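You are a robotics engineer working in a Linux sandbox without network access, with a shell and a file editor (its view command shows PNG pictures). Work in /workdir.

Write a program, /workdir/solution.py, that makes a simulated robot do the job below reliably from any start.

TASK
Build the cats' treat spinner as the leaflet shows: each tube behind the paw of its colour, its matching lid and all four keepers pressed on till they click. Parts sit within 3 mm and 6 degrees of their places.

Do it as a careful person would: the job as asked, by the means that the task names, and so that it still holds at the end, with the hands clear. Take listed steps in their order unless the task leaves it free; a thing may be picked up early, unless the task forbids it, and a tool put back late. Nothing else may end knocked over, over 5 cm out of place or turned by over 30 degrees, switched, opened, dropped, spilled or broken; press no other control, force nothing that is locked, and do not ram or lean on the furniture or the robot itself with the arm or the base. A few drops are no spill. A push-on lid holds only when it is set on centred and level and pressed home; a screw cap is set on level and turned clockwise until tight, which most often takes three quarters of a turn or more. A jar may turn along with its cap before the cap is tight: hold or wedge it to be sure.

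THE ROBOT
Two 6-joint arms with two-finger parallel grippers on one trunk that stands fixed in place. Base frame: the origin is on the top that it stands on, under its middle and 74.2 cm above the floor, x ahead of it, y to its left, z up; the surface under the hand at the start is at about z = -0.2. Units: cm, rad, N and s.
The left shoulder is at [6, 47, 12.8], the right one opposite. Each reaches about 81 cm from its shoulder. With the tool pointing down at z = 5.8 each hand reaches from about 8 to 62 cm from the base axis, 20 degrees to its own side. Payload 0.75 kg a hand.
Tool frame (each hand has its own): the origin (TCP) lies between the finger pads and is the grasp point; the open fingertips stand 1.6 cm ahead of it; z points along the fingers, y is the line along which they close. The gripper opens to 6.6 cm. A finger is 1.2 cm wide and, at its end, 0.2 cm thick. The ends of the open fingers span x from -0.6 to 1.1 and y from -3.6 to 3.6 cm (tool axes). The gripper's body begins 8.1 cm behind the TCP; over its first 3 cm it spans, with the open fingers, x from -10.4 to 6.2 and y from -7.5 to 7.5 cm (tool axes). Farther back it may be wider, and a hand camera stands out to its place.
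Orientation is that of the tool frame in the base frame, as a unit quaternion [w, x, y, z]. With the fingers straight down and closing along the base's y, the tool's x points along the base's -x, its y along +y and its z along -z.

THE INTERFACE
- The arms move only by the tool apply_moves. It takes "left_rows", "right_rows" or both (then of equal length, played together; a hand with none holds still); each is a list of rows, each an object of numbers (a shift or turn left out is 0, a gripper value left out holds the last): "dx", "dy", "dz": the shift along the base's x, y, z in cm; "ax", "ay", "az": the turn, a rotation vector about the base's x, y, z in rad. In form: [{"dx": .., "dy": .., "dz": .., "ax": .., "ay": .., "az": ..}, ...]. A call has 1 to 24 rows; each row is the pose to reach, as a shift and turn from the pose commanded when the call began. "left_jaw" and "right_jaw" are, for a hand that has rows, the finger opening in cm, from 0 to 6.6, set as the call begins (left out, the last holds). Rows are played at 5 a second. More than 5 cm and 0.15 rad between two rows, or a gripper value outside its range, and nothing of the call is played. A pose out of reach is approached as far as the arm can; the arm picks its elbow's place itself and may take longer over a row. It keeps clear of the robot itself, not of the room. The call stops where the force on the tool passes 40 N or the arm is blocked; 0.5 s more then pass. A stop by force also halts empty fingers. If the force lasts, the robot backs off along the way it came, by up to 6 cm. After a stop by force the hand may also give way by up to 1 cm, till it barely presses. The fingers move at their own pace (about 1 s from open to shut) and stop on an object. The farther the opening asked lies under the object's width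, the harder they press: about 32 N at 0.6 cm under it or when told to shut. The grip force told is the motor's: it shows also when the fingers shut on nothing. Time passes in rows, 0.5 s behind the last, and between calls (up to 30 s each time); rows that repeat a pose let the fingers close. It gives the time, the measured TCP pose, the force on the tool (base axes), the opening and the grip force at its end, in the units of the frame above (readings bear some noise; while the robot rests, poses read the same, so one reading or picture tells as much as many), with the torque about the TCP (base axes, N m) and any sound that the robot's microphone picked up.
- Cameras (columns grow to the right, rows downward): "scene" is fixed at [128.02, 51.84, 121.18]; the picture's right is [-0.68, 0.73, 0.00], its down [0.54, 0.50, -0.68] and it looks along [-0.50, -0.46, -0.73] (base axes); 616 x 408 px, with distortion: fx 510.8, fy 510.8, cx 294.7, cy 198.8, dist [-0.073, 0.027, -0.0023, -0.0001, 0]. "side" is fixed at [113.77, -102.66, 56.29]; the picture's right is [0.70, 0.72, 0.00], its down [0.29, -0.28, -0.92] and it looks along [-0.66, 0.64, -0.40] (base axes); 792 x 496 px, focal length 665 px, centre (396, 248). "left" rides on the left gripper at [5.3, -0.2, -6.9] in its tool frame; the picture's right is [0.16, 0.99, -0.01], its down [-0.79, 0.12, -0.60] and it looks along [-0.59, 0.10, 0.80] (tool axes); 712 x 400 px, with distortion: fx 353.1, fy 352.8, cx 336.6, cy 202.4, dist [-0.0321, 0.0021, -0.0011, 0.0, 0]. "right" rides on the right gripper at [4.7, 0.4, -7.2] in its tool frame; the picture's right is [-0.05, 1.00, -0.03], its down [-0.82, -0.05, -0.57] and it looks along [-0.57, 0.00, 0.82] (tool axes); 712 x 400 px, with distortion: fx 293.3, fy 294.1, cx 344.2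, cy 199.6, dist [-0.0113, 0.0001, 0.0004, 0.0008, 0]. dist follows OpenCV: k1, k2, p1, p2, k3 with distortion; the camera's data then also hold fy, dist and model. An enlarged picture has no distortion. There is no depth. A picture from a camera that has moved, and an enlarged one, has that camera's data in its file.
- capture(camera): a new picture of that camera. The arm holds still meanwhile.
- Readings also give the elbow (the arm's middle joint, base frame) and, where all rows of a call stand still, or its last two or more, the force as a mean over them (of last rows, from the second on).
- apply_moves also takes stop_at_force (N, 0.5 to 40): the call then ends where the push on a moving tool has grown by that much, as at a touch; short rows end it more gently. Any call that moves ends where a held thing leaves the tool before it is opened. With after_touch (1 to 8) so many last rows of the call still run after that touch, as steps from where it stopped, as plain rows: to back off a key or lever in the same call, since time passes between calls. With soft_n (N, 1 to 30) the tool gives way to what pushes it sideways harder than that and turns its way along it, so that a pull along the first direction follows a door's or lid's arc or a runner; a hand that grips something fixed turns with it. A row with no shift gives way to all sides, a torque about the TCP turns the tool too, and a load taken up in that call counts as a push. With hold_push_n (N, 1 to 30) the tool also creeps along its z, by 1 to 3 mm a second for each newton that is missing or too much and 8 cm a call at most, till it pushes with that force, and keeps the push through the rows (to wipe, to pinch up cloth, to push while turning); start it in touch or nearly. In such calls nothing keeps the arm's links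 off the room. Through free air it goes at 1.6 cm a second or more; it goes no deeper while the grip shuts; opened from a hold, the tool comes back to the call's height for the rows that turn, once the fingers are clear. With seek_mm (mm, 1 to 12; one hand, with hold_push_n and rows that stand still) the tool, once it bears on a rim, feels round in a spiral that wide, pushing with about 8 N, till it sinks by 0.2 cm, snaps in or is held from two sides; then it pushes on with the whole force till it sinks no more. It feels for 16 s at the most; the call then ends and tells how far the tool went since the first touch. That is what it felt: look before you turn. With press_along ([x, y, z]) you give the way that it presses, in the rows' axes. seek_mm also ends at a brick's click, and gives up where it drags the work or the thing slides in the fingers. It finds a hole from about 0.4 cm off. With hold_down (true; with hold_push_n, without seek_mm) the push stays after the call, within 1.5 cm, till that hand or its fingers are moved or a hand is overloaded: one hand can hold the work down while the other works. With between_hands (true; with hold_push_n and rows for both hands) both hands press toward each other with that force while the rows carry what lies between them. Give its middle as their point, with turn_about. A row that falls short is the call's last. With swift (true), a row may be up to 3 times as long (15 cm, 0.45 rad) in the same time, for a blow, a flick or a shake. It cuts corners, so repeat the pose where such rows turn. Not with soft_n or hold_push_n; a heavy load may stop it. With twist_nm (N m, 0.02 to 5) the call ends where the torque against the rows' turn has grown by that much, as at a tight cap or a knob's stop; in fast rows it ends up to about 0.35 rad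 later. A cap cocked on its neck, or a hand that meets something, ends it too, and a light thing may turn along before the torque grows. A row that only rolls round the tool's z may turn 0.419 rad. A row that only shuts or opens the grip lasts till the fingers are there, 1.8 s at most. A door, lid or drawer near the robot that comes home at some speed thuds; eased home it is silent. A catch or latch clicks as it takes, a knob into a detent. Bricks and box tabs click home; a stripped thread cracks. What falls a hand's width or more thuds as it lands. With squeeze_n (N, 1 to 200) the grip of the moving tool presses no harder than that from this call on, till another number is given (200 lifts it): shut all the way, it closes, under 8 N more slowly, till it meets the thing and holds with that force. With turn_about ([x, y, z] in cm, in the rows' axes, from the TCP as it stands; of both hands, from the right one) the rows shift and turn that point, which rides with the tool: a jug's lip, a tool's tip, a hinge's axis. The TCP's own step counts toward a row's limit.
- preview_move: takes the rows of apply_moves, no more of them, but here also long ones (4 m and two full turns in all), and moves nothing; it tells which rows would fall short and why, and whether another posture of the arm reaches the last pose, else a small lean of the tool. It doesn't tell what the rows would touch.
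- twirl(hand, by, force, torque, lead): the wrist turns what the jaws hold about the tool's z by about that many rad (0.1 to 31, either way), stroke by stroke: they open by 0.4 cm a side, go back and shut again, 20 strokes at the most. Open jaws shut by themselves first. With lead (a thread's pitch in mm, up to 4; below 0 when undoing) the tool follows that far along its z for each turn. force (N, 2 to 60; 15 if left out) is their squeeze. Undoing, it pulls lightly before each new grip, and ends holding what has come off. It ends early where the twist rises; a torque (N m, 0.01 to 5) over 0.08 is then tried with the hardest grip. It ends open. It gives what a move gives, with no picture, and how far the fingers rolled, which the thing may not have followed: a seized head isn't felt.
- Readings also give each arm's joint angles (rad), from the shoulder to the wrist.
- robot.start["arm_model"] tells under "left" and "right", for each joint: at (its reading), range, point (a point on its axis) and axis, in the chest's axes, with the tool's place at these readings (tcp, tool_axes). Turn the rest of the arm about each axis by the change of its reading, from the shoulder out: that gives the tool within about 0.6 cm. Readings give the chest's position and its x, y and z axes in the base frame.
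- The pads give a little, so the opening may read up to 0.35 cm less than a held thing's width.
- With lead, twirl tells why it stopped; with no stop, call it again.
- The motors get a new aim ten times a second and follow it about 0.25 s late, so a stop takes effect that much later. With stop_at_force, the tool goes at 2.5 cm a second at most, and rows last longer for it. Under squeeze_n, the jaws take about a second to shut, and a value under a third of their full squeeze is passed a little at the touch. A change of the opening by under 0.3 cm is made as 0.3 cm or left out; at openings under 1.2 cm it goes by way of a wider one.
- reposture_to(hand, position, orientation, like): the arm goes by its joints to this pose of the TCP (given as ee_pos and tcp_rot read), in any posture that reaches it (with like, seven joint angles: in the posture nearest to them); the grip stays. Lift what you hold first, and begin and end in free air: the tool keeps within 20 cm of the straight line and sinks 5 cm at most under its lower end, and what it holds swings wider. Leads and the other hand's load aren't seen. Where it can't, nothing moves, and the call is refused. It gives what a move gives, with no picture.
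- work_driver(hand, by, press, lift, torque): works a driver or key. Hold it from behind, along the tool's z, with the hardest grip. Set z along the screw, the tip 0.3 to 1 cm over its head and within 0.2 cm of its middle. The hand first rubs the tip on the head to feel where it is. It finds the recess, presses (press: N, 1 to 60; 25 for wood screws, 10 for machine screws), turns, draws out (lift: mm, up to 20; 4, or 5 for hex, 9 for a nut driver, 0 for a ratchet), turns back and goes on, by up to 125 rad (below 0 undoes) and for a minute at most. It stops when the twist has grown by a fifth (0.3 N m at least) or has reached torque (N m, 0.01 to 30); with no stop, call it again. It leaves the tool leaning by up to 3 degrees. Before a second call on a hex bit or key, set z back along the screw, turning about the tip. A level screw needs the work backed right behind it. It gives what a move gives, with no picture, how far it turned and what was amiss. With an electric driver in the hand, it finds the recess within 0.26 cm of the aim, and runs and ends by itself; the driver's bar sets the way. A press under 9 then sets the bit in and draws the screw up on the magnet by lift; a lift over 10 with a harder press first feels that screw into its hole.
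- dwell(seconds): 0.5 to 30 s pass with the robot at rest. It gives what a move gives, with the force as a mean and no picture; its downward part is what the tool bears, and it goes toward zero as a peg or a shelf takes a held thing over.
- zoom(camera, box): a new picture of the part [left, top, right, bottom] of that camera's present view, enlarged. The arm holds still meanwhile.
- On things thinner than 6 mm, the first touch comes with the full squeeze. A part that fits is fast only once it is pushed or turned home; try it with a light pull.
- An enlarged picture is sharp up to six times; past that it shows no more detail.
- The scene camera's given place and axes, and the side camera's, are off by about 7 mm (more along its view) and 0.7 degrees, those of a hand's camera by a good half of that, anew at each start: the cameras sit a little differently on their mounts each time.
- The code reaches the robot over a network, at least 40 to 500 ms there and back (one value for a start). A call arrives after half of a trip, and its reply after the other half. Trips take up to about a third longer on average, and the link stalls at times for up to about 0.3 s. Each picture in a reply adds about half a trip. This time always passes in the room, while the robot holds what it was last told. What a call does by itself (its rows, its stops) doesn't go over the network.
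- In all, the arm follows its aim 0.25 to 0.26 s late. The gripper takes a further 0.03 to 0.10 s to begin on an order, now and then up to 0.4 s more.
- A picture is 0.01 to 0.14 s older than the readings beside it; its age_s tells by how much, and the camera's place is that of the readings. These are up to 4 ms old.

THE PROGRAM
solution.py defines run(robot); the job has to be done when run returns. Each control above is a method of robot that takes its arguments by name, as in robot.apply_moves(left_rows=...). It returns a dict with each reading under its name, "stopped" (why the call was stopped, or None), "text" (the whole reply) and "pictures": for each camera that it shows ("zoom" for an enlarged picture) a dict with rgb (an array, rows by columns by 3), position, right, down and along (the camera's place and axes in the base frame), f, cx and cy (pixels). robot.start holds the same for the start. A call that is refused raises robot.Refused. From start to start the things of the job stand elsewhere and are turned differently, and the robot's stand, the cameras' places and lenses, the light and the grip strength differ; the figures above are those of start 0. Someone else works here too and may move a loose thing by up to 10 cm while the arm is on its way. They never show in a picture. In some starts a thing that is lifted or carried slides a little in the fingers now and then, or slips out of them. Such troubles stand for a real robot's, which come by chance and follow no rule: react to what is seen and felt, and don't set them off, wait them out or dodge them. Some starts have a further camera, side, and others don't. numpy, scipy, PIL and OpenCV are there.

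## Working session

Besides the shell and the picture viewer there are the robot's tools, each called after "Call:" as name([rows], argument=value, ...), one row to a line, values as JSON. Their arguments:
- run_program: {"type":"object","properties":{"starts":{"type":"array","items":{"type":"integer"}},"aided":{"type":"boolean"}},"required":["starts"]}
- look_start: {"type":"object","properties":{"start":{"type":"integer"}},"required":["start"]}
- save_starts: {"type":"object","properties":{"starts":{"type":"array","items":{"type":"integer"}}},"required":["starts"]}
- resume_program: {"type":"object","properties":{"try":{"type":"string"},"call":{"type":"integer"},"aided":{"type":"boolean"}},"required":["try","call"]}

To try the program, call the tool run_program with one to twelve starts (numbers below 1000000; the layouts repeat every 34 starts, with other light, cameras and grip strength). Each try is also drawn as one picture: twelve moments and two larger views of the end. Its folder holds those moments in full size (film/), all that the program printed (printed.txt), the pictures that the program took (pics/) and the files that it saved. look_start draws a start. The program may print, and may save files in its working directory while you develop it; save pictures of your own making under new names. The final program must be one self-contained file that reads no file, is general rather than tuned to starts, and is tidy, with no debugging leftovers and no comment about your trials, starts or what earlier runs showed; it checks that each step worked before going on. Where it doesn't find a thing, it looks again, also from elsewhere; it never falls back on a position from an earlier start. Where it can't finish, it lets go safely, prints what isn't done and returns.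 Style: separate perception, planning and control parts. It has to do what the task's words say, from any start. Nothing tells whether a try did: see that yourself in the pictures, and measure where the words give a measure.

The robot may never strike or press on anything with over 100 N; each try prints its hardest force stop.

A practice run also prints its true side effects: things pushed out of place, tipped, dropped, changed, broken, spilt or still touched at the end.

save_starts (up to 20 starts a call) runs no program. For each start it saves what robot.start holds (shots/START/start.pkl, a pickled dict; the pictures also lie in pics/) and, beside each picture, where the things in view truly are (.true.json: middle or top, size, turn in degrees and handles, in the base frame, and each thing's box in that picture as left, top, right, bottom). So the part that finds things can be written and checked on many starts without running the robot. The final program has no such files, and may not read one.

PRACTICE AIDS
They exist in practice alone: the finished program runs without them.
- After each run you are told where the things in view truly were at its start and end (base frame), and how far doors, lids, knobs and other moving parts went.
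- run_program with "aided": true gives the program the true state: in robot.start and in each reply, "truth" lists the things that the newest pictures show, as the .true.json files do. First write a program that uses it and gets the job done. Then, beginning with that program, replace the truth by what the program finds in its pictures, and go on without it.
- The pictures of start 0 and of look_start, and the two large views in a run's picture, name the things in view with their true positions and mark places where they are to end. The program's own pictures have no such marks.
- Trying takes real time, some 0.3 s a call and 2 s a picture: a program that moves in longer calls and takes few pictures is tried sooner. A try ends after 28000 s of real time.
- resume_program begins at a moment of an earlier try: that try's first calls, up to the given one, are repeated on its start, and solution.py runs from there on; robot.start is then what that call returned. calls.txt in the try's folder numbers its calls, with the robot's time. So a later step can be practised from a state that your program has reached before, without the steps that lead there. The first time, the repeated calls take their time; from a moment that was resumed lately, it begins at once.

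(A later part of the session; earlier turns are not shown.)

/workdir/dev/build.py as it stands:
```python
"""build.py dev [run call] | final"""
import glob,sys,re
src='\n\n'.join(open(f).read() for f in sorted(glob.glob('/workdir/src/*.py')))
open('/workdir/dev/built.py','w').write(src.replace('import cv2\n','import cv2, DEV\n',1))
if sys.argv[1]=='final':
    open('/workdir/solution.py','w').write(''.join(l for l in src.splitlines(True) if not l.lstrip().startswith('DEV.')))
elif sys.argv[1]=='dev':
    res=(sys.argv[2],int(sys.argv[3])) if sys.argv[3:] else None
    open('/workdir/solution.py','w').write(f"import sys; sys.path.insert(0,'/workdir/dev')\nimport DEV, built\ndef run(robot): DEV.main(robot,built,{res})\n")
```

Call:
run_program(starts=[6802,6804,6810,6815,6820,6833])

```text
start 6802: the program ran to its end; ended at 1411 s after 848 calls; force stops 0; side effects: none; picture: runs/050_start6802/film.png
truly, at the start (base frame, cm): spinner board middle [51.5, -9.5, 0.3], turned -7.0 degrees; slotted upright middle [40.7, -52.9, 5.9], turned 85.0 degrees; slotted upright middle [41.4, -46.6, 5.9], turned -96.0 degrees; slotted upright middle [42.1, -40.3, 5.9], turned -96.0 degrees; slotted upright middle [42.7, -34.1, 5.9], turned -96.0 degrees; treat tube middle [48.9, 24.7, 4.5], turned -99.0 degrees; treat tube middle [48.1, 6.1, 4.5], turned 38.0 degrees; treat tube middle [48.1, 17.1, 4.5], turned -25.0 degrees; black keeper middle [51.9, -54.1, 1.0], turned 84.0 degrees; black keeper middle [53.4, -45.5, 0.9], turned -103.0 degrees; black keeper middle [53.3, -41.6, 1.0], turned 84.0 degrees; black keeper middle [54.0, -35.3, 1.0], turned 84.0 degrees; tube lid middle [57.1, 22.5, 0.2], turned -161.0 degrees; tube lid middle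 [58.9, 6.7, 0.2], turned 16.0 degrees; tube lid middle [59.2, 14.9, 0.2], turned -48.0 degrees; treat spinner leaflet middle [17.4, -2.2, 11.8], turned 79.0 degrees
truly, at the end (base frame, cm): spinner board middle [41.1, -11.2, 0.3], turned -43.0 degrees; slotted upright middle [48.8, -18.2, 6.2], turned -43.0 degrees; slotted upright middle [43.7, -13.5, 6.2], turned 137.0 degrees; slotted upright middle [38.6, -8.8, 6.2], turned 137.0 degrees; slotted upright middle [33.5, -4.2, 6.2], turned 138.0 degrees; treat tube middle [36.0, -6.5, 8.7], turned -42.0 degrees; treat tube middle [41.1, -11.1, 8.7], turned -43.0 degrees; treat tube middle [46.3, -15.8, 8.7], turned 137.0 degrees; black keeper middle [33.5, -4.2, 12.5], turned -42.0 degrees; black keeper middle [43.7, -13.5, 12.5], turned 137.0 degrees; black keeper middle [38.6, -8.8, 12.5], turned 137.0 degrees; black keeper middle [48.8, -18.2, 12.5], turned -43.0 degrees; tube lid middle [36.0, -6.5, 13.3], turned 153.0 degrees; tube lid middle [41.1, -11.1, 13.3], turned -26.0 degrees; tube lid middle [46.3, -15.8, 13.3], turned 166.0 degrees; green shorts middle [21.2, -74.3, 2.6], its own corners (two of the hem, then the upper outer ends) [[16.9, -78.9, -0.5], [27.9, -77.7, -0.4], [29.5, -80.1, 2.0], [16.3, -83.1, -0.1]], the middle of its top edge [29.6, -75.8, 4.0], 20% lying open

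start 6804: the program ran to its end; ended at 1273 s after 816 calls; force stops 0; side effects: none; picture: runs/050_start6804/film.png
truly, at the start (base frame, cm): spinner board middle [53.0, -7.7, 0.9], turned -164.0 degrees; slotted upright middle [48.3, -50.7, 6.9], turned -84.0 degrees; slotted upright middle [47.5, -44.0, 6.9], turned -84.0 degrees; slotted upright middle [46.5, -39.9, 6.9], turned -76.0 degrees; slotted upright middle [46.0, -30.7, 6.9], turned -84.0 degrees; treat tube middle [45.0, 15.8, 5.3], turned -33.0 degrees; treat tube middle [47.4, 21.5, 5.3], turned -151.0 degrees; treat tube middle [46.4, 30.3, 5.3], turned -48.0 degrees; black keeper middle [58.0, -48.2, 1.6], turned 119.0 degrees; black keeper middle [59.5, -42.7, 1.7], turned -71.0 degrees; black keeper middle [57.7, -38.4, 1.6], turned -104.0 degrees; black keeper middle [58.0, -29.4, 1.7], turned -84.0 degrees; tube lid middle [59.1, 34.9, 0.7], turned -30.0 degrees; tube lid middle [60.0, 20.7, 0.7], turned -178.0 degrees; tube lid middle [57.7, 13.6, 0.7], turned -146.0 degrees; green shorts middle [29.3, -70.5, 3.1], its own corners (two of the hem, then the upper outer ends) [[25.5, -75.4, 0.0], [36.4, -73.2, 0.0], [38.2, -75.4, 2.5], [25.3, -79.7, 0.3]], the middle of its top edge [37.9, -71.1, 4.4], 19% lying open
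truly, at the end (base frame, cm): spinner board middle [38.3, -6.9, 0.9], turned -83.0 degrees; slotted upright middle [37.0, 4.0, 7.2], turned -83.0 degrees; slotted upright middle [37.8, -3.3, 7.2], turned -83.0 degrees; slotted upright middle [38.7, -10.6, 7.2], turned -83.0 degrees; slotted upright middle [39.7, -17.8, 7.2], turned -83.0 degrees; treat tube middle [37.4, 0.4, 9.8], turned -83.0 degrees; treat tube middle [38.3, -7.0, 9.8], turned 97.0 degrees; treat tube middle [39.1, -14.2, 9.8], turned -83.0 degrees; black keeper middle [39.7, -17.8, 13.9], turned 97.0 degrees; black keeper middle [37.0, 4.0, 13.9], turned 98.0 degrees; black keeper middle [37.8, -3.3, 13.9], turned -82.0 degrees; black keeper middle [38.7, -10.6, 13.9], turned -83.0 degrees; tube lid middle [37.4, 0.4, 14.7], turned -70.0 degrees; tube lid middle [38.3, -7.0, 14.7], turned 144.0 degrees; tube lid middle [39.2, -14.2, 14.7], turned 161.0 degrees; green shorts middle [29.3, -70.5, 3.1], its own corners (two of the hem, then the upper outer ends) [[25.5, -75.4, 0.0], [36.4, -73.2, 0.0], [38.2, -75.4, 2.5], [25.3, -79.7, 0.3]], the middle of its top edge [37.9, -71.1, 4.4], 19% lying open
Trouble: the keeper is not seen where it should be.

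start 6810: the program ran to its end; ended at 1230 s after 901 calls; force stops 0; side effects: none; picture: runs/050_start6810/film.png
truly, at the start (base frame, cm): spinner board middle [44.1, -16.1, 0.5], turned 169.0 degrees; slotted upright middle [42.5, -52.6, 5.8], turned -93.0 degrees; slotted upright middle [43.4, -42.7, 5.8], turned -87.0 degrees; slotted upright middle [43.3, -38.8, 5.8], turned -94.0 degrees; slotted upright middle [43.5, -32.9, 5.8], turned 90.0 degrees; treat tube middle [45.4, 31.1, 4.4], turned 32.0 degrees; treat tube middle [46.4, 21.4, 4.4], turned -58.0 degrees; treat tube middle [44.9, 10.9, 4.4], turned -108.0 degrees; black keeper middle [53.4, -51.1, 1.2], turned 88.0 degrees; black keeper middle [53.7, -45.2, 1.2], turned 88.0 degrees; black keeper middle [53.9, -39.3, 1.2], turned 88.0 degrees; black keeper middle [54.2, -33.3, 1.2], turned 84.0 degrees; tube lid middle [53.3, 8.4, 0.4], turned 122.0 degrees; tube lid middle [57.1, 24.5, 0.4], turned -70.0 degrees; tube lid middle [57.9, 19.1, 0.4], turned 39.0 degrees; treat spinner leaflet middle [19.0, -13.4, 11.8], turned 80.0 degrees
truly, at the end (base frame, cm): spinner board middle [40.5, -11.5, 0.5], turned 117.0 degrees; slotted upright middle [44.8, -20.2, 6.0], turned -63.0 degrees; slotted upright middle [39.0, -8.6, 6.0], turned -63.0 degrees; slotted upright middle [36.1, -2.8, 6.0], turned -63.0 degrees; slotted upright middle [41.9, -14.4, 6.0], turned 117.0 degrees; treat tube middle [43.4, -17.2, 8.3], turned -64.0 degrees; treat tube middle [40.4, -11.5, 8.3], turned -63.0 degrees; treat tube middle [37.6, -5.7, 8.3], turned -64.0 degrees; black keeper middle [39.0, -8.6, 11.9], turned -63.0 degrees; black keeper middle [36.1, -2.8, 11.9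], turned -62.0 degrees; black keeper middle [41.9, -14.4, 11.9], turned 117.0 degrees; black keeper middle [44.8, -20.2, 11.9], turned 117.0 degrees; tube lid middle [43.4, -17.2, 12.7], turned 162.0 degrees; tube lid middle [40.4, -11.5, 12.7], turned -77.0 degrees; tube lid middle [37.6, -5.7, 12.7], turned 6.0 degrees; green shorts middle [19.8, -69.9, 3.0], its own corners (two of the hem, then the upper outer ends) [[15.4, -74.4, -0.2], [26.5, -73.3, -0.2], [28.0, -75.7, 2.2], [14.8, -78.5, 0.0]], the middle of its top edge [28.2, -71.4, 4.2], 19% lying open

start 6815: the program ran to its end; ended at 1366 s after 1144 calls; force stops 0; side effects: none; picture: runs/050_start6815/film.png
truly, at the start (base frame, cm): spinner board middle [49.1, -12.6, 1.4], turned 0.0 degrees; slotted upright middle [38.8, -52.7, 7.5], turned -106.0 degrees; slotted upright middle [40.7, -46.1, 7.5], turned -106.0 degrees; slotted upright middle [42.5, -39.5, 7.5], turned -106.0 degrees; slotted upright middle [43.9, -30.2, 7.5], turned -95.0 degrees; treat tube middle [46.1, 13.2, 5.8], turned -8.0 degrees; treat tube middle [50.2, 21.8, 5.8], turned -36.0 degrees; treat tube middle [52.1, 29.7, 5.8], turned -37.0 degrees; black keeper middle [50.7, -56.0, 2.2], turned 74.0 degrees; black keeper middle [52.5, -47.4, 2.1], turned -107.0 degrees; black keeper middle [55.6, -41.0, 2.1], turned -119.0 degrees; black keeper middle [56.3, -36.2, 2.2], turned 74.0 degrees; tube lid middle [56.7, 14.0, 1.2], turned 146.0 degrees; tube lid middle [60.5, 19.3, 1.2], turned -144.0 degrees; tube lid middle [62.7, 30.4, 1.2], turned 175.0 degrees; treat spinner leaflet middle [22.1, -16.2, 12.2], turned 87.0 degrees
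truly, at the end (base frame, cm): spinner board middle [46.0, -15.7, 1.4], turned 0.0 degrees; slotted upright middle [57.3, -15.8, 7.8], turned 180.0 degrees; slotted upright middle [49.8, -15.7, 7.8], turned 180.0 degrees; slotted upright middle [42.3, -15.7, 7.8], turned 180.0 degrees; slotted upright middle [34.7, -15.8, 7.8], turned -180.0 degrees; treat tube middle [38.4, -15.7, 10.5], turned 1.0 degrees; treat tube middle [46.0, -15.7, 10.5], turned 179.0 degrees; treat tube middle [53.6, -15.8, 10.5], turned -180.0 degrees; black keeper middle [34.7, -15.8, 14.6], turned 0.0 degrees; black keeper middle [42.3, -15.7, 14.6], turned 179.0 degrees; black keeper middle [57.3, -15.8, 14.6], turned 180.0 degrees; black keeper middle [49.8, -15.7, 14.6], turned 0.0 degrees; tube lid middle [38.4, -15.7, 15.5], turned 74.0 degrees; tube lid middle [46.0, -15.7, 15.5], turned -76.0 degrees; tube lid middle [53.6, -15.8, 15.5], turned -153.0 degrees; green shorts middle [22.4, -72.2, 3.6], its own corners (two of the hem, then the upper outer ends) [[18.1, -76.7, 0.5], [29.2, -75.6, 0.5], [30.7, -78.0, 2.9], [17.4, -80.9, 0.8]], the middle of its top edge [30.9, -73.7, 4.9], 19% lying open
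Trouble: the lid is not seen where it should be.

start 6820: the program ran to its end; ended at 1075 s after 840 calls; force stops 0; side effects: none; picture: runs/050_start6820/film.png
truly, at the start (base frame, cm): spinner board middle [49.1, -4.3, 0.9], turned 4.0 degrees; slotted upright middle [46.0, -46.6, 6.7], turned -93.0 degrees; slotted upright middle [45.2, -42.9, 6.7], turned -90.0 degrees; slotted upright middle [45.1, -36.4, 6.7], turned -91.0 degrees; slotted upright middle [43.6, -27.8, 6.7], turned -92.0 degrees; treat tube middle [40.5, 22.5, 5.2], turned -8.0 degrees; treat tube middle [40.8, 12.1, 5.2], turned -13.0 degrees; treat tube middle [42.8, 29.4, 5.2], turned -52.0 degrees; black keeper middle [56.9, -49.4, 1.7], turned 90.0 degrees; black keeper middle [55.1, -45.2, 1.6], turned 76.0 degrees; black keeper middle [56.8, -36.3, 1.7], turned -180.0 degrees; black keeper middle [56.8, -27.6, 1.6], turned 74.0 degrees; tube lid middle [50.2, 13.4, 0.8], turned 108.0 degrees; tube lid middle [50.6, 23.7, 0.8], turned 2.0 degrees; tube lid middle [51.0, 30.5, 0.8], turned -9.0 degrees; treat spinner leaflet middle [17.3, -8.9, 12.0], turned 93.0 degrees
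truly, at the end (base frame, cm): spinner board middle [35.7, -7.3, 0.9], turned -77.0 degrees; slotted upright middle [33.3, 3.1, 7.0], turned -77.0 degrees; slotted upright middle [34.9, -3.9, 7.0], turned -77.0 degrees; slotted upright middle [36.5, -10.8, 7.0], turned -77.0 degrees; slotted upright middle [38.2, -17.8, 7.0], turned 103.0 degrees; treat tube middle [34.1, -0.5, 9.6], turned -77.0 degrees; treat tube middle [35.7, -7.3, 9.6], turned -77.0 degrees; treat tube middle [37.3, -14.2, 9.6], turned -77.0 degrees; black keeper middle [34.9, -3.9, 13.5], turned -77.0 degrees; black keeper middle [38.2, -17.8, 13.5], turned 103.0 degrees; black keeper middle [33.3, 3.1, 13.5], turned -77.0 degrees; black keeper middle [36.5, -10.8, 13.5], turned 103.0 degrees; tube lid middle [34.1, -0.5, 14.3], turned 92.0 degrees; tube lid middle [35.7, -7.3, 14.3], turned -15.0 degrees; tube lid middle [37.3, -14.2, 14.3], turned -16.0 degrees; green shorts middle [27.6, -72.4, 3.2], its own corners (two of the hem, then the upper outer ends) [[23.9, -77.4, 0.1], [34.8, -74.9, 0.1], [36.6, -77.1, 2.5], [23.8, -81.3, 0.3]], the middle of its top edge [36.2, -72.8, 4.5], 19% lying open

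start 6833: the program ran to its end; ended at 1371 s after 927 calls; force stops 0; side effects: none; picture: runs/050_start6833/film.png
truly, at the start (base frame, cm): spinner board middle [46.8, 2.8, 0.6], turned 4.0 degrees; slotted upright middle [43.7, -41.8, 6.5], turned 81.0 degrees; slotted upright middle [45.7, -32.8, 6.5], turned -98.0 degrees; slotted upright middle [45.4, -28.4, 6.5], turned -97.0 degrees; slotted upright middle [46.2, -21.8, 6.5], turned -97.0 degrees; treat tube middle [42.8, 20.7, 5.0], turned 5.0 degrees; treat tube middle [42.5, 35.5, 5.0], turned -64.0 degrees; treat tube middle [46.7, 28.1, 5.0], turned -40.0 degrees; black keeper middle [55.7, -43.2, 1.3], turned -7.0 degrees; black keeper middle [56.5, -36.6, 1.3], turned -7.0 degrees; black keeper middle [58.9, -27.8, 1.3], turned 100.0 degrees; black keeper middle [58.2, -23.3, 1.3], turned 83.0 degrees; tube lid middle [54.0, 27.0, 0.4], turned -157.0 degrees; tube lid middle [53.1, 36.7, 0.4], turned -28.0 degrees; tube lid middle [56.4, 19.1, 0.4], turned 68.0 degrees; treat spinner leaflet middle [19.9, 0.2, 11.9], turned 89.0 degrees
truly, at the end (base frame, cm): spinner board middle [45.4, -0.2, 0.6], turned -22.0 degrees; slotted upright middle [48.9, -1.6, 6.8], turned 158.0 degrees; slotted upright middle [35.2, 3.9, 6.8], turned -22.0 degrees; slotted upright middle [42.0, 1.1, 6.8], turned -22.0 degrees; slotted upright middle [55.7, -4.3, 6.8], turned -22.0 degrees; treat tube middle [38.6, 2.5, 9.5], turned -22.0 degrees; treat tube middle [45.4, -0.2, 9.5], turned -22.0 degrees; treat tube middle [52.3, -2.9, 9.5], turned -21.0 degrees; black keeper middle [35.2, 3.9, 13.5], turned -22.0 degrees; black keeper middle [42.0, 1.1, 13.5], turned -22.0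 degrees; black keeper middle [48.9, -1.6, 13.5], turned 158.0 degrees; black keeper middle [55.7, -4.3, 13.5], turned 158.0 degrees; tube lid middle [38.6, 2.5, 14.3], turned -180.0 degrees; tube lid middle [45.4, -0.2, 14.3], turned -21.0 degrees; tube lid middle [52.3, -2.9, 14.3], turned 93.0 degrees; green shorts middle [29.4, -64.8, 2.8], its own corners (two of the hem, then the upper outer ends) [[25.7, -69.8, -0.3], [36.6, -67.3, -0.3], [38.4, -69.5, 2.2], [25.7, -73.8, -0.1]], the middle of its top edge [38.0, -65.2, 4.1], 19% lying open
```

```bash
cd /workdir; cp solution.py safe_050.py; cp -r src /workdir/data/src_050; dev/ends 050; for d in runs/050*; do echo $d; cat $d/printed.txt; done
```

```text
runs/050_start6802
runs/050_start6804
Trouble: the keeper is not seen where it should be.
runs/050_start6810
runs/050_start6815
Trouble: the lid is not seen where it should be.
runs/050_start6820
runs/050_start6833
```

View /workdir/view/ends.png

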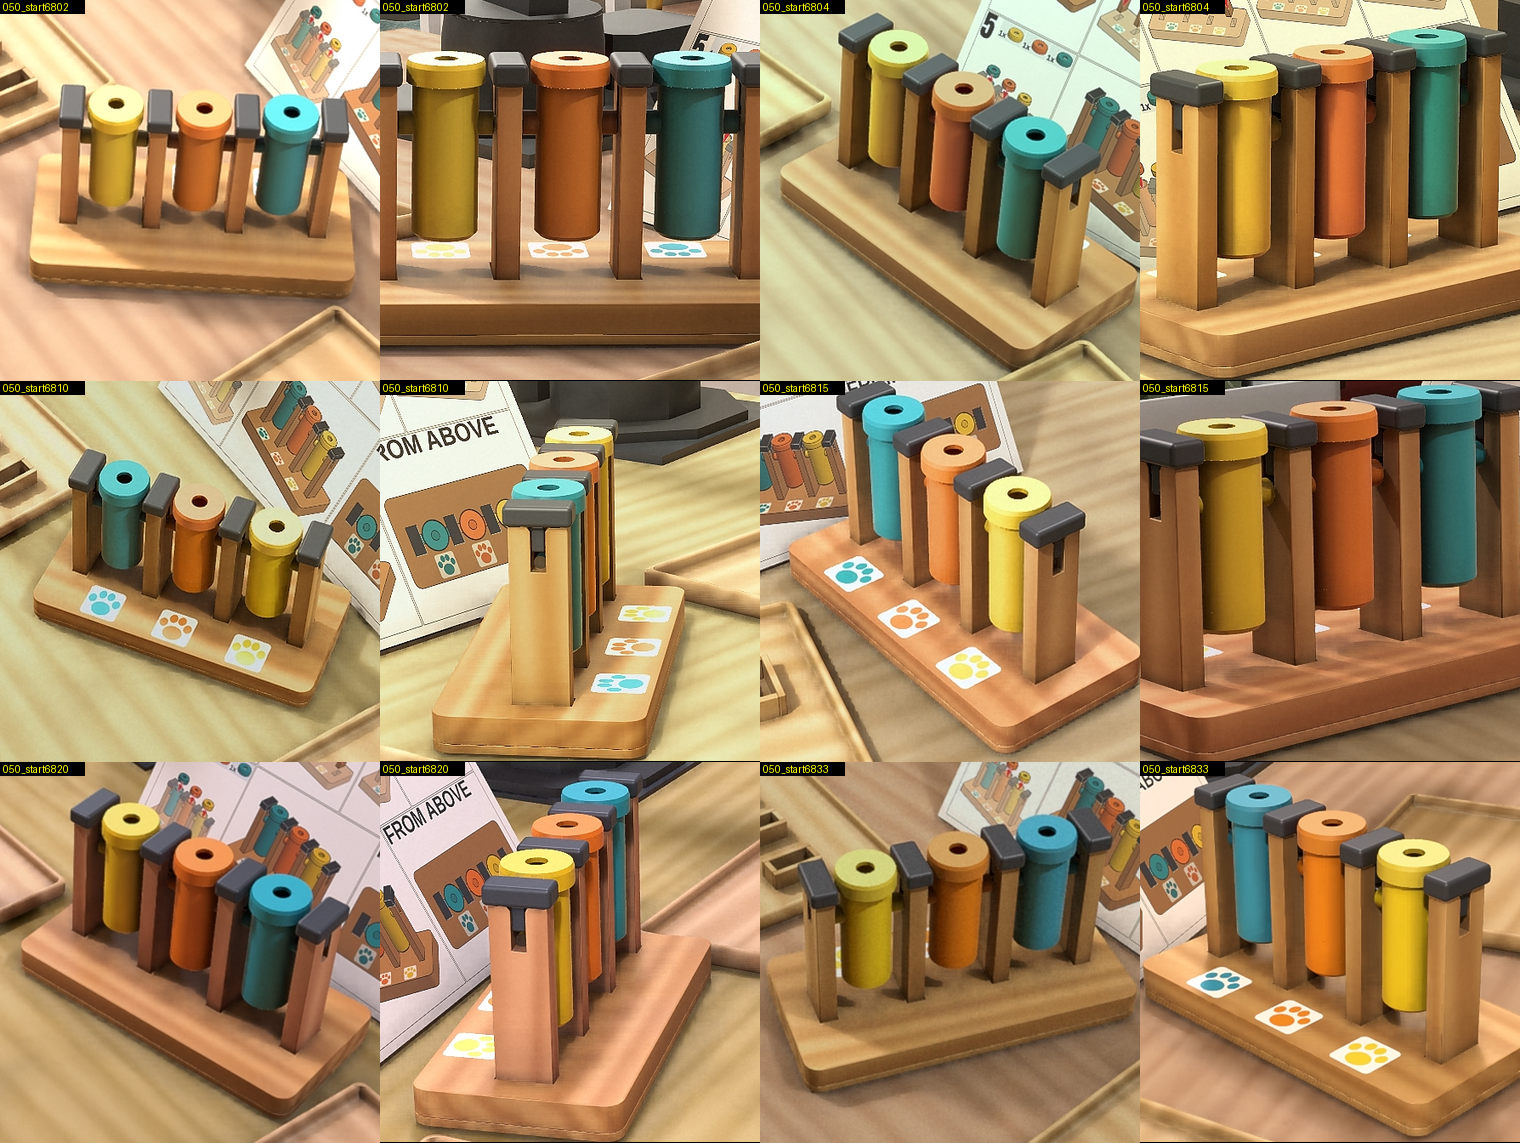

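```bash
cd /workdir; for d in shots/*; do ls $d/pics | grep -q side || echo "no side: $d"; done; ls shots | wc -l; cd dev; python3 build.py dev; cat mk hook.py | head -40
```

```text
42
#!/bin/bash
# mk RUN CALL HOOK
echo "import sys; sys.path.insert(0,'/workdir/dev')
import DEV, built, hook
def run(robot): DEV.main(robot,built,('$1',$2),hook.$3)" > /workdir/solution.py
import DEV
from built import *
def survey(robot):
    job=Job(robot); job.survey(); DEV.checkpoint(job)
    for p in job.scene.of_kind(*RESTS): DEV.note('part',p.kind,DEV.true(job.scene,p))
def show(job,part,tag,pic=False):
    scene=job.scene; v=scene.far_views(disc(part.place,5,(0,5))); T=DEV.truth; d=job.skills.drives['right']
    k=min([t for t in T if 'keeper' in t['name']],key=lambda t:length(part.centre-t['centre'])); t=[t for t in T if 'tray' in t['name'] and t['centre'][1]<0][0]
    global Z0
    if tag=='grip': Z0=np.array(k['centre']),np.array(t['centre']),part.centre
    if pic:
        v.append(d.hand.camera.view(blinds=[])); DEV.count+=1; cv2.imwrite(f'look/{DEV.count:03d}.jpg',np.hstack([cv2.resize(x.rgb[...,::-1].astype("uint8"),(480,310)) for x in v]))
    print(f"{tag} #{DEV.count}: k{k['tilt']} {k['centre']-Z0[0]} belief {lean(part.world)/DEG:.0f} {part.centre-Z0[2]} tray{t['tilt']} {t['centre']-Z0[1]} w{d.hand.width} F{d.reply['right_force']} T{d.reply['right_wrist_torque']}")
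def bear(drive,tool,point,force):
    hand=drive.hand; joints=hand.joints_for(tool)
    strain=-Z@joint_rates(drive.side,joints,point)[:3]/drive.STIFFNESS
    aim=tool_pose(drive.side,joints+drive.lag(joints,joints-hand.joints)+force*strain)
    drive.play(way_to(drive.aim,aim,.5,.07))
def rock(job):
    sk,scene=job.skills,job.scene; tray=scene.trays['right']; DEV.quiet=True; DEV.record=lambda *a:0
    K=[k for k in scene.of_kind('keeper') if abs(k.world[:3,0]@tray.world[:3,0])>.95]
    for part in K:
      try:
        g=job.planner.grasps(part); g=Grasps(pose(-1.7*part.size*Z)@g.tools,g.widths,g.costs+9*(g.widths<3)+9*(g.tools[:,2,2]>-.99))
        tr=job.planner.in_place(part,g); drive=sk.grip(tr); hand=drive.hand; place=hand.tool.world@inverse(tr.grasp)
        hand.grip.believe(pose(PAD),0,0); part.attach(hand.grip,place); hand.held=part
        print('\nEXP',tray.own(part.place),place[:3,0],hand.joints); show(job,part,'grip',1)
        s=np.sign((tray.place-part.place)@hand.tool.world[:3,1])
        for k in range(9):
            tool=hand.tool.world; tip=carry(tool,FINGER_TIP*Z+s*hand.width/2*Y); axis=np.cross(Z,s*tool[:3,1])
            bear(drive,pose(tip,turn(unit(axis)*6.5*DEG*(k>0)))@pose(-tip)@tool,tip,10); show(job,part,k,k%2==0)
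            if lean(part.world)>47*DEG: break
        sk.bring(drive,shifted(part.world,1.5*Z),1); show(job,part,'up',1)
        sk.bring(drive,shifted(place,3*Z),1); show(job,part,'level',1)
        sk.bring(drive,shifted(place,-4.5*X+3*Z),1); sk.let_down(drive,shifted(place,-4.5*X))
```

Call:
run_program(starts=[680006,680011,680013,680016,680022,680027], aided=true)

```text
start 680006: the program ran to its end; ended at 1366 s after 1291 calls; force stops 1, the hardest at 40 N; side effects: none; picture: runs/051_start680006/film.png
truly, at the start (base frame, cm): spinner board middle [47.9, 2.4, 0.4], turned -154.0 degrees; slotted upright middle [47.1, -43.0, 6.0], turned -81.0 degrees; slotted upright middle [46.1, -36.8, 6.0], turned -81.0 degrees; slotted upright middle [45.2, -30.6, 6.0], turned -81.0 degrees; slotted upright middle [44.3, -24.4, 6.0], turned -81.0 degrees; treat tube middle [41.5, 26.6, 4.6], turned -46.0 degrees; treat tube middle [37.0, 19.0, 4.6], turned 93.0 degrees; treat tube middle [36.6, 39.0, 4.6], turned 21.0 degrees; black keeper middle [58.8, -39.3, 1.1], turned -66.0 degrees; black keeper middle [57.2, -35.1, 1.2], turned -93.0 degrees; black keeper middle [56.3, -28.9, 1.2], turned 99.0 degrees; black keeper middle [55.4, -22.7, 1.2], turned 99.0 degrees; tube lid middle [50.1, 20.5, 0.3], turned -179.0 degrees; tube lid middle [50.8, 26.6, 0.3], turned 2.0 degrees; tube lid middle [47.9, 39.0, 0.3], turned -160.0 degrees; treat spinner leaflet middle [18.1, 4.3, 11.8], turned 97.0 degrees
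truly, at the end (base frame, cm): spinner board middle [39.2, -2.3, 0.4], turned -101.0 degrees; slotted upright middle [39.9, 1.1, 6.3], turned -101.0 degrees; slotted upright middle [38.6, -5.6, 6.3], turned -102.0 degrees; slotted upright middle [37.2, -12.3, 6.3], turned -101.0 degrees; slotted upright middle [41.3, 8.1, 6.3], turned 79.0 degrees; treat tube middle [40.6, 4.4, 8.8], turned -101.0 degrees; treat tube middle [39.2, -2.3, 8.7], turned 78.0 degrees; treat tube middle [38.0, -8.9, 8.7], turned -102.0 degrees; black keeper middle [38.6, -5.6, 12.5], turned 79.0 degrees; black keeper middle [39.9, 1.0, 12.5], turned -100.0 degrees; black keeper middle [37.2, -12.3, 12.5], turned 79.0 degrees; black keeper middle [41.3, 7.7, 11.9], turned 77.0 degrees; tube lid middle [40.6, 4.3, 13.3], turned 126.0 degrees; tube lid middle [39.2, -2.3, 13.3], turned -25.0 degrees; tube lid middle [38.0, -8.9, 13.3], turned 82.0 degrees; green shorts middle [31.7, -64.8, 2.8], its own corners (two of the hem, then the upper outer ends) [[28.4, -70.1, -0.3], [39.1, -66.8, -0.3], [41.0, -68.8, 2.1], [28.6, -74.4, 0.1]], the middle of its top edge [40.3, -64.6, 4.1], 19% lying open

start 680011: the program ran to its end; ended at 904 s after 721 calls; force stops 0; side effects: none; picture: runs/051_start680011/film.png
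truly, at the start (base frame, cm): spinner board middle [52.2, -1.8, 1.0], turned -165.0 degrees; slotted upright middle [53.0, -36.9, 6.8], turned -89.0 degrees; slotted upright middle [52.6, -33.1, 6.8], turned 80.0 degrees; slotted upright middle [52.8, -24.0, 6.8], turned -89.0 degrees; slotted upright middle [52.8, -17.5, 6.8], turned -89.0 degrees; treat tube middle [46.5, 21.0, 5.3], turned 58.0 degrees; treat tube middle [43.0, 39.8, 5.3], turned 0.0 degrees; treat tube middle [45.0, 30.5, 5.3], turned -99.0 degrees; black keeper middle [64.6, -36.8, 1.8], turned 91.0 degrees; black keeper middle [64.7, -28.1, 1.7], turned -105.0 degrees; black keeper middle [64.5, -23.8, 1.8], turned 91.0 degrees; black keeper middle [64.4, -17.3, 1.8], turned 91.0 degrees; tube lid middle [53.4, 40.7, 0.9], turned 150.0 degrees; tube lid middle [55.2, 32.1, 0.9], turned -143.0 degrees; tube lid middle [56.3, 22.2, 0.9], turned 91.0 degrees; green shorts middle [37.3, -61.0, 3.3], its own corners (two of the hem, then the upper outer ends) [[33.9, -66.2, 0.2], [44.6, -63.0, 0.3], [46.5, -65.1, 2.7], [34.1, -70.5, 0.6]], the middle of its top edge [45.9, -60.8, 4.7], 19% lying open
truly, at the end (base frame, cm): spinner board middle [48.3, 2.0, 1.0], turned 136.0 degrees; slotted upright middle [40.7, 9.4, 7.1], turned -44.0 degrees; slotted upright middle [45.8, 4.5, 7.1], turned 136.0 degrees; slotted upright middle [56.1, -5.3, 7.1], turned -44.0 degrees; slotted upright middle [50.9, -0.4, 7.1], turned -44.0 degrees; treat tube middle [53.5, -2.8, 9.6], turned 136.0 degrees; treat tube middle [48.4, 2.0, 9.6], turned -44.0 degrees; treat tube middle [43.3, 6.9, 9.6], turned -44.0 degrees; black keeper middle [45.8, 4.5, 13.5], turned 136.0 degrees; black keeper middle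 [50.9, -0.4, 13.5], turned -44.0 degrees; black keeper middle [56.0, -5.3, 13.5], turned 136.0 degrees; black keeper middle [40.7, 9.4, 13.5], turned 136.0 degrees; tube lid middle [53.5, -2.8, 14.3], turned 77.0 degrees; tube lid middle [48.4, 2.0, 14.3], turned 157.0 degrees; tube lid middle [43.3, 6.9, 14.3], turned 48.0 degrees; green shorts middle [37.3, -61.0, 3.3], its own corners (two of the hem, then the upper outer ends) [[33.9, -66.2, 0.2], [44.6, -63.0, 0.3], [46.5, -65.1, 2.7], [34.1, -70.5, 0.6]], the middle of its top edge [45.9, -60.8, 4.7], 19% lying open

start 680013: the program ran to its end; ended at 1427 s after 877 calls; force stops 0; side effects: none; picture: runs/051_start680013/film.png
truly, at the start (base frame, cm): spinner board middle [53.7, -8.4, 0.5], turned 90.0 degrees; slotted upright middle [47.0, -49.7, 6.5], turned 86.0 degrees; slotted upright middle [47.3, -43.0, 6.5], turned -93.0 degrees; slotted upright middle [47.7, -36.3, 6.5], turned 86.0 degrees; slotted upright middle [48.0, -29.6, 6.5], turned -93.0 degrees; treat tube middle [52.9, 10.8, 4.9], turned -136.0 degrees; treat tube middle [54.1, 31.9, 4.9], turned 149.0 degrees; treat tube middle [57.4, 22.0, 4.9], turned 140.0 degrees; black keeper middle [59.0, -50.3, 1.3], turned 87.0 degrees; black keeper middle [59.4, -43.6, 1.3], turned 87.0 degrees; black keeper middle [59.7, -36.9, 1.3], turned 87.0 degrees; black keeper middle [60.4, -27.9, 1.2], turned -99.0 degrees; tube lid middle [67.6, 21.0, 0.4], turned -79.0 degrees; tube lid middle [63.9, 32.5, 0.4], turned 17.0 degrees; tube lid middle [65.5, 15.4, 0.4], turned 6.0 degrees; treat spinner tray middle [53.3, -40.0, 0.4], turned 87.0 degrees
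truly, at the end (base frame, cm): spinner board middle [48.3, -9.0, 0.5], turned 89.0 degrees; slotted upright middle [48.4, -5.3, 6.8], turned 90.0 degrees; slotted upright middle [48.5, 2.0, 6.8], turned -91.0 degrees; slotted upright middle [48.3, -12.6, 6.8], turned 89.0 degrees; slotted upright middle [48.2, -20.0, 6.8], turned -91.0 degrees; treat tube middle [48.2, -16.4, 9.4], turned -91.0 degrees; treat tube middle [48.3, -8.9, 9.4], turned 90.0 degrees; treat tube middle [48.4, -1.6, 9.4], turned 89.0 degrees; black keeper middle [48.3, -12.6, 13.5], turned -91.0 degrees; black keeper middle [48.2, -20.0, 13.5], turned 89.0 degrees; black keeper middle [48.5, 2.0, 13.5], turned 88.0 degrees; black keeper middle [48.4, -5.3, 13.5], turned -90.0 degrees; tube lid middle [48.2, -16.4, 14.3], turned 159.0 degrees; tube lid middle [48.3, -8.9, 14.3], turned 30.0 degrees; tube lid middle [48.4, -1.6, 14.3], turned -18.0 degrees; green shorts middle [27.6, -67.4, 2.8], its own corners (two of the hem, then the upper outer ends) [[23.3, -71.9, -0.3], [34.4, -70.7, -0.3], [35.9, -73.1, 2.2], [22.7, -76.2, 0.0]], the middle of its top edge [36.0, -68.8, 4.1], 19% lying open

start 680016: the program ran to its end; ended at 1380 s after 985 calls; force stops 0; side effects: none; picture: runs/051_start680016/film.png
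truly, at the start (base frame, cm): spinner board middle [50.3, -11.1, 1.3], turned 157.0 degrees; slotted upright middle [42.8, -51.1, 7.3], turned -95.0 degrees; slotted upright middle [43.4, -44.4, 7.3], turned 86.0 degrees; slotted upright middle [44.1, -37.6, 7.3], turned -95.0 degrees; slotted upright middle [44.7, -30.8, 7.3], turned -95.0 degrees; treat tube middle [44.1, 11.4, 5.7], turned 144.0 degrees; treat tube middle [46.3, 28.4, 5.7], turned 112.0 degrees; treat tube middle [47.8, 19.5, 5.7], turned 162.0 degrees; black keeper middle [55.0, -52.3, 2.1], turned 85.0 degrees; black keeper middle [55.6, -45.5, 2.1], turned 85.0 degrees; black keeper middle [56.2, -38.7, 2.1], turned 85.0 degrees; black keeper middle [55.3, -34.0, 2.0], turned -103.0 degrees; tube lid middle [58.6, 23.6, 1.1], turned -105.0 degrees; tube lid middle [59.3, 14.0, 1.1], turned -81.0 degrees; tube lid middle [58.2, 30.6, 1.1], turned 122.0 degrees; treat spinner leaflet middle [22.3, 1.0, 12.5], turned 93.0 degrees
truly, at the end (base frame, cm): spinner board middle [47.6, -14.5, 1.3], turned 180.0 degrees; slotted upright middle [43.9, -14.4, 7.7], turned 180.0 degrees; slotted upright middle [36.5, -14.4, 7.7], turned 0.0 degrees; slotted upright middle [51.4, -14.5, 7.7], turned 0.0 degrees; slotted upright middle [58.8, -14.5, 7.7], turned 0.0 degrees; treat tube middle [55.1, -14.4, 10.3], turned 0.0 degrees; treat tube middle [47.7, -14.4, 10.3], turned 0.0 degrees; treat tube middle [40.2, -14.5, 10.3], turned 180.0 degrees; black keeper middle [58.8, -14.5, 14.4], turned 1.0 degrees; black keeper middle [36.5, -14.4, 14.4], turned -1.0 degrees; black keeper middle [51.4, -14.5, 14.4], turned 0.0 degrees; black keeper middle [44.0, -14.4, 14.4], turned -180.0 degrees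; tube lid middle [55.1, -14.4, 15.3], turned -137.0 degrees; tube lid middle [47.7, -14.4, 15.3], turned -156.0 degrees; tube lid middle [40.2, -14.5, 15.3], turned 179.0 degrees; green shorts middle [26.4, -70.6, 3.5], its own corners (two of the hem, then the upper outer ends) [[22.4, -75.4, 0.4], [33.4, -73.6, 0.5], [35.1, -76.0, 2.9], [22.0, -79.6, 0.7]], the middle of its top edge [35.0, -71.6, 4.9], 19% lying open

start 680022: the program ran to its end; ended at 1322 s after 963 calls; force stops 0; side effects: none; picture: runs/051_start680022/film.png
truly, at the start (base frame, cm): spinner board middle [52.1, -17.7, 0.6], turned 93.0 degrees; slotted upright middle [43.2, -57.9, 6.2], turned -89.0 degrees; slotted upright middle [43.1, -51.6, 6.2], turned -89.0 degrees; slotted upright middle [42.9, -45.3, 6.2], turned -88.0 degrees; slotted upright middle [42.7, -39.0, 6.2], turned -89.0 degrees; treat tube middle [51.1, 25.9, 4.8], turned 155.0 degrees; treat tube middle [50.3, 19.1, 4.8], turned 131.0 degrees; treat tube middle [45.6, 11.4, 4.8], turned 144.0 degrees; black keeper middle [54.6, -57.7, 1.3], turned 91.0 degrees; black keeper middle [54.4, -51.3, 1.3], turned 91.0 degrees; black keeper middle [54.3, -45.0, 1.3], turned 91.0 degrees; black keeper middle [54.1, -38.7, 1.3], turned -89.0 degrees; tube lid middle [60.5, 18.3, 0.5], turned -29.0 degrees; tube lid middle [59.4, 25.3, 0.5], turned -174.0 degrees; tube lid middle [58.5, 5.5, 0.5], turned 20.0 degrees; treat spinner leaflet middle [18.3, -16.3, 12.4], turned 77.0 degrees
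truly, at the end (base frame, cm): spinner board middle [40.3, -17.7, 0.6], turned 101.0 degrees; slotted upright middle [38.4, -7.5, 6.5], turned -80.0 degrees; slotted upright middle [39.7, -14.3, 6.5], turned -79.0 degrees; slotted upright middle [41.0, -21.1, 6.5], turned -79.0 degrees; slotted upright middle [42.3, -28.0, 6.5], turned -79.0 degrees; treat tube middle [41.7, -24.5, 9.0], turned 101.0 degrees; treat tube middle [40.4, -17.6, 9.0], turned 101.0 degrees; treat tube middle [39.0, -10.9, 9.0], turned 101.0 degrees; black keeper middle [38.4, -7.5, 12.8], turned -79.0 degrees; black keeper middle [41.0, -21.1, 12.8], turned -79.0 degrees; black keeper middle [42.3, -28.0, 12.8], turned -79.0 degrees; black keeper middle [39.7, -14.3, 12.8], turned -79.0 degrees; tube lid middle [41.7, -24.5, 13.6], turned -55.0 degrees; tube lid middle [40.4, -17.6, 13.6], turned -154.0 degrees; tube lid middle [39.0, -10.9, 13.6], turned 15.0 degrees; green shorts middle [22.5, -75.3, 2.9], its own corners (two of the hem, then the upper outer ends) [[18.2, -79.8, -0.2], [29.3, -78.7, -0.2], [30.8, -81.1, 2.3], [17.7, -84.0, 0.1]], the middle of its top edge [31.0, -76.7, 4.2], 19% lying open

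start 680027: the program ran to its end; ended at 1039 s after 859 calls; force stops 0; side effects: none; picture: runs/051_start680027/film.png
truly, at the start (base frame, cm): spinner board middle [54.1, -2.0, 0.8], turned 1.0 degrees; slotted upright middle [48.6, -46.4, 6.8], turned -91.0 degrees; slotted upright middle [48.8, -39.7, 6.8], turned -91.0 degrees; slotted upright middle [48.9, -33.0, 6.8], turned -91.0 degrees; slotted upright middle [49.0, -26.3, 6.8], turned -91.0 degrees; treat tube middle [52.0, 40.1, 5.2], turned 169.0 degrees; treat tube middle [55.1, 33.5, 5.2], turned -139.0 degrees; treat tube middle [53.6, 22.5, 5.2], turned 93.0 degrees; black keeper middle [60.7, -46.7, 1.6], turned 89.0 degrees; black keeper middle [59.9, -37.8, 1.5], turned -94.0 degrees; black keeper middle [60.9, -33.3, 1.6], turned 89.0 degrees; black keeper middle [61.1, -26.5, 1.6], turned 89.0 degrees; tube lid middle [63.4, 36.3, 0.7], turned -52.0 degrees; tube lid middle [65.3, 29.9, 0.7], turned 27.0 degrees; tube lid middle [64.9, 23.5, 0.7], turned -75.0 degrees; green shorts middle [29.4, -64.6, 3.1], its own corners (two of the hem, then the upper outer ends) [[25.3, -69.3, 0.0], [36.3, -67.6, 0.0], [37.9, -70.0, 2.4], [24.9, -73.6, 0.3]], the middle of its top edge [37.9, -65.7, 4.4], 19% lying open
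truly, at the end (base frame, cm): spinner board middle [47.5, 1.8, 0.8], turned -39.0 degrees; slotted upright middle [38.9, 8.7, 7.1], turned -39.0 degrees; slotted upright middle [44.6, 4.1, 7.1], turned -39.0 degrees; slotted upright middle [50.4, -0.5, 7.1], turned -39.0 degrees; slotted upright middle [56.1, -5.1, 7.1], turned -39.0 degrees; treat tube middle [41.8, 6.5, 9.7], turned 141.0 degrees; treat tube middle [47.4, 1.9, 9.7], turned 141.0 degrees; treat tube middle [53.2, -2.8, 9.7], turned 141.0 degrees; black keeper middle [44.6, 4.1, 13.8], turned 141.0 degrees; black keeper middle [38.9, 8.7, 13.8], turned -39.0 degrees; black keeper middle [50.4, -0.5, 13.8], turned 141.0 degrees; black keeper middle [56.0, -5.1, 13.8], turned 141.0 degrees; tube lid middle [41.8, 6.5, 14.6], turned -76.0 degrees; tube lid middle [47.4, 1.9, 14.6], turned 35.0 degrees; tube lid middle [53.2, -2.8, 14.6], turned -54.0 degrees; green shorts middle [29.4, -64.6, 3.1], its own corners (two of the hem, then the upper outer ends) [[25.3, -69.3, 0.0], [36.3, -67.6, 0.0], [37.9, -70.0, 2.4], [24.9, -73.6, 0.3]], the middle of its top edge [37.9, -65.7, 4.4], 19% lying open
```

```bash
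cd /workdir/dev; ./sum 051; cat seg
```

```text
051_start680006 s=.97 bR12 uR33 uR12 uR0 uR0 tL12 tL24!B46 tL33 kR42p30NO <457:.0 stops so far: 1, the hardest at 40 N | stopped in row 4 (left hand)> 
   [c440 l64] Trouble: the left arm did not get to the end of its way.
  p30NOp30NO kR24 
   [c533 l75] Trouble: the keeper cannot be lined up with its seat.
   [c606 l75] held .75 [-. .01 -.02 .01 . .]
  !B81!B84!B88!B92!B95!B98 
   [c618 l98] Trouble: the keeper does not go into its seat.
   [c834 l98] held .76 [.01 . -.01 -. .01 -.]
  !W99 kR42p18 kR12!B114!B117!B121p18 kR24p14 lL12p9 lL24p14 lL33p14 
   [c1280 l155] GONE keeper [41.32 7.23 12.74] .08
   -i END calls 1291 real 2210 cpu 214 MB 580
051_start680011 s=1.01 bL24 bL12 uR42 uR42 uR42 uR33 tL50 tL33 tL12 kR42p14 kR42p18 kR42p18 kR50p18 lL42p9 lL33p9 lL12p9 END calls 721 real 1456 cpu 180 MB 532
051_start680013 s=1.05 bR33 lL24> lR33 uR50 uR33 uR24 uR0 tL42 tL50 tL24> tR12 kR42!W76p14 kR33p18 kR24p18 kR12p14 lL42 
   [c668 l100] Trouble: the lid is not seen where it should be.
   [c686 l100] FOUND lid [66.2 25.23 -.06] .69 [.66 .46] TRUE err [-.08 .08 -.13] tilt 0 foot,top [.48 1.72]
   lL42!W106!W107p14 lL50!W114p30 lR12!W118!B121p18 END calls 877 real 2107 cpu 243 MB 689
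051_start680016 
   [c0 l0] WEED upright [43.33 -44.84 .25] .39 18.79
   s=1.06 bR12 lL24> lR12 lL24 lL24> lR33 uR33 uR24 uR0 uR0 tL12> tR33 tL12> tR24 tL24> tR12 kR42p14 kR24p14 kR12p14 kR0p14 lR33p14 lR12!W139p9 lR12p14 END calls 985 real 2071 cpu 277 MB 561
051_start680022 s=.98 bR12 lL42> lR24 lL12> lL24> lR24 uR33 uR24 uR0 uR0 tL42 tL12> tR33 tL12> tR33 kR24!W98p14 kR12p14 kR0!W112p14 kR0p18 lL42p9 lR12p14 lR24p9 END calls 963 real 2056 cpu 270 MB 573
051_start680027 s=1.05 bL24 uR42 uR42 uR42 uR33 tL42 tL33!W43!W44 tL12 kR42p14 kR33!W61 
   [c431 l61] Trouble: the keeper is not seen where it should be.
   [c445 l61] FOUND keeper [54.72 -40.78 1.4] 179.7 [.78 .34] TRUE err [-.05 -.07 -.04] tilt 180 foot,top [.48 3.34]
   kR33p14 kR33!W72p18 kR138> kR105> kR60> kR42p14 lL42p18 lL33p14 lL12!W121p14 END calls 859 real 1652 cpu 182 MB 630
#!/bin/bash
# seg RUN from_look to_look [exclude]
cd /workdir; W=${W:-150} dev/log $1 "route|^plan|ckpt|stops so far: [0-9], the hardest at [0-9]* N\$${4:+|$4}" | sed 's/ grip \[[^]]*\]//; s/ tool \[[^]]*\]//; s/ c[0-9]* t=[0-9]*//; s/TRUE err \[[^]]*\]//' | awk -v a="look $2 " -v b="look $3 " 'index($0,a){p=1} index($0,b){p=0} p'
```

```bash
cd /workdir; dev/ends 051
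```

```text
(no output)
```

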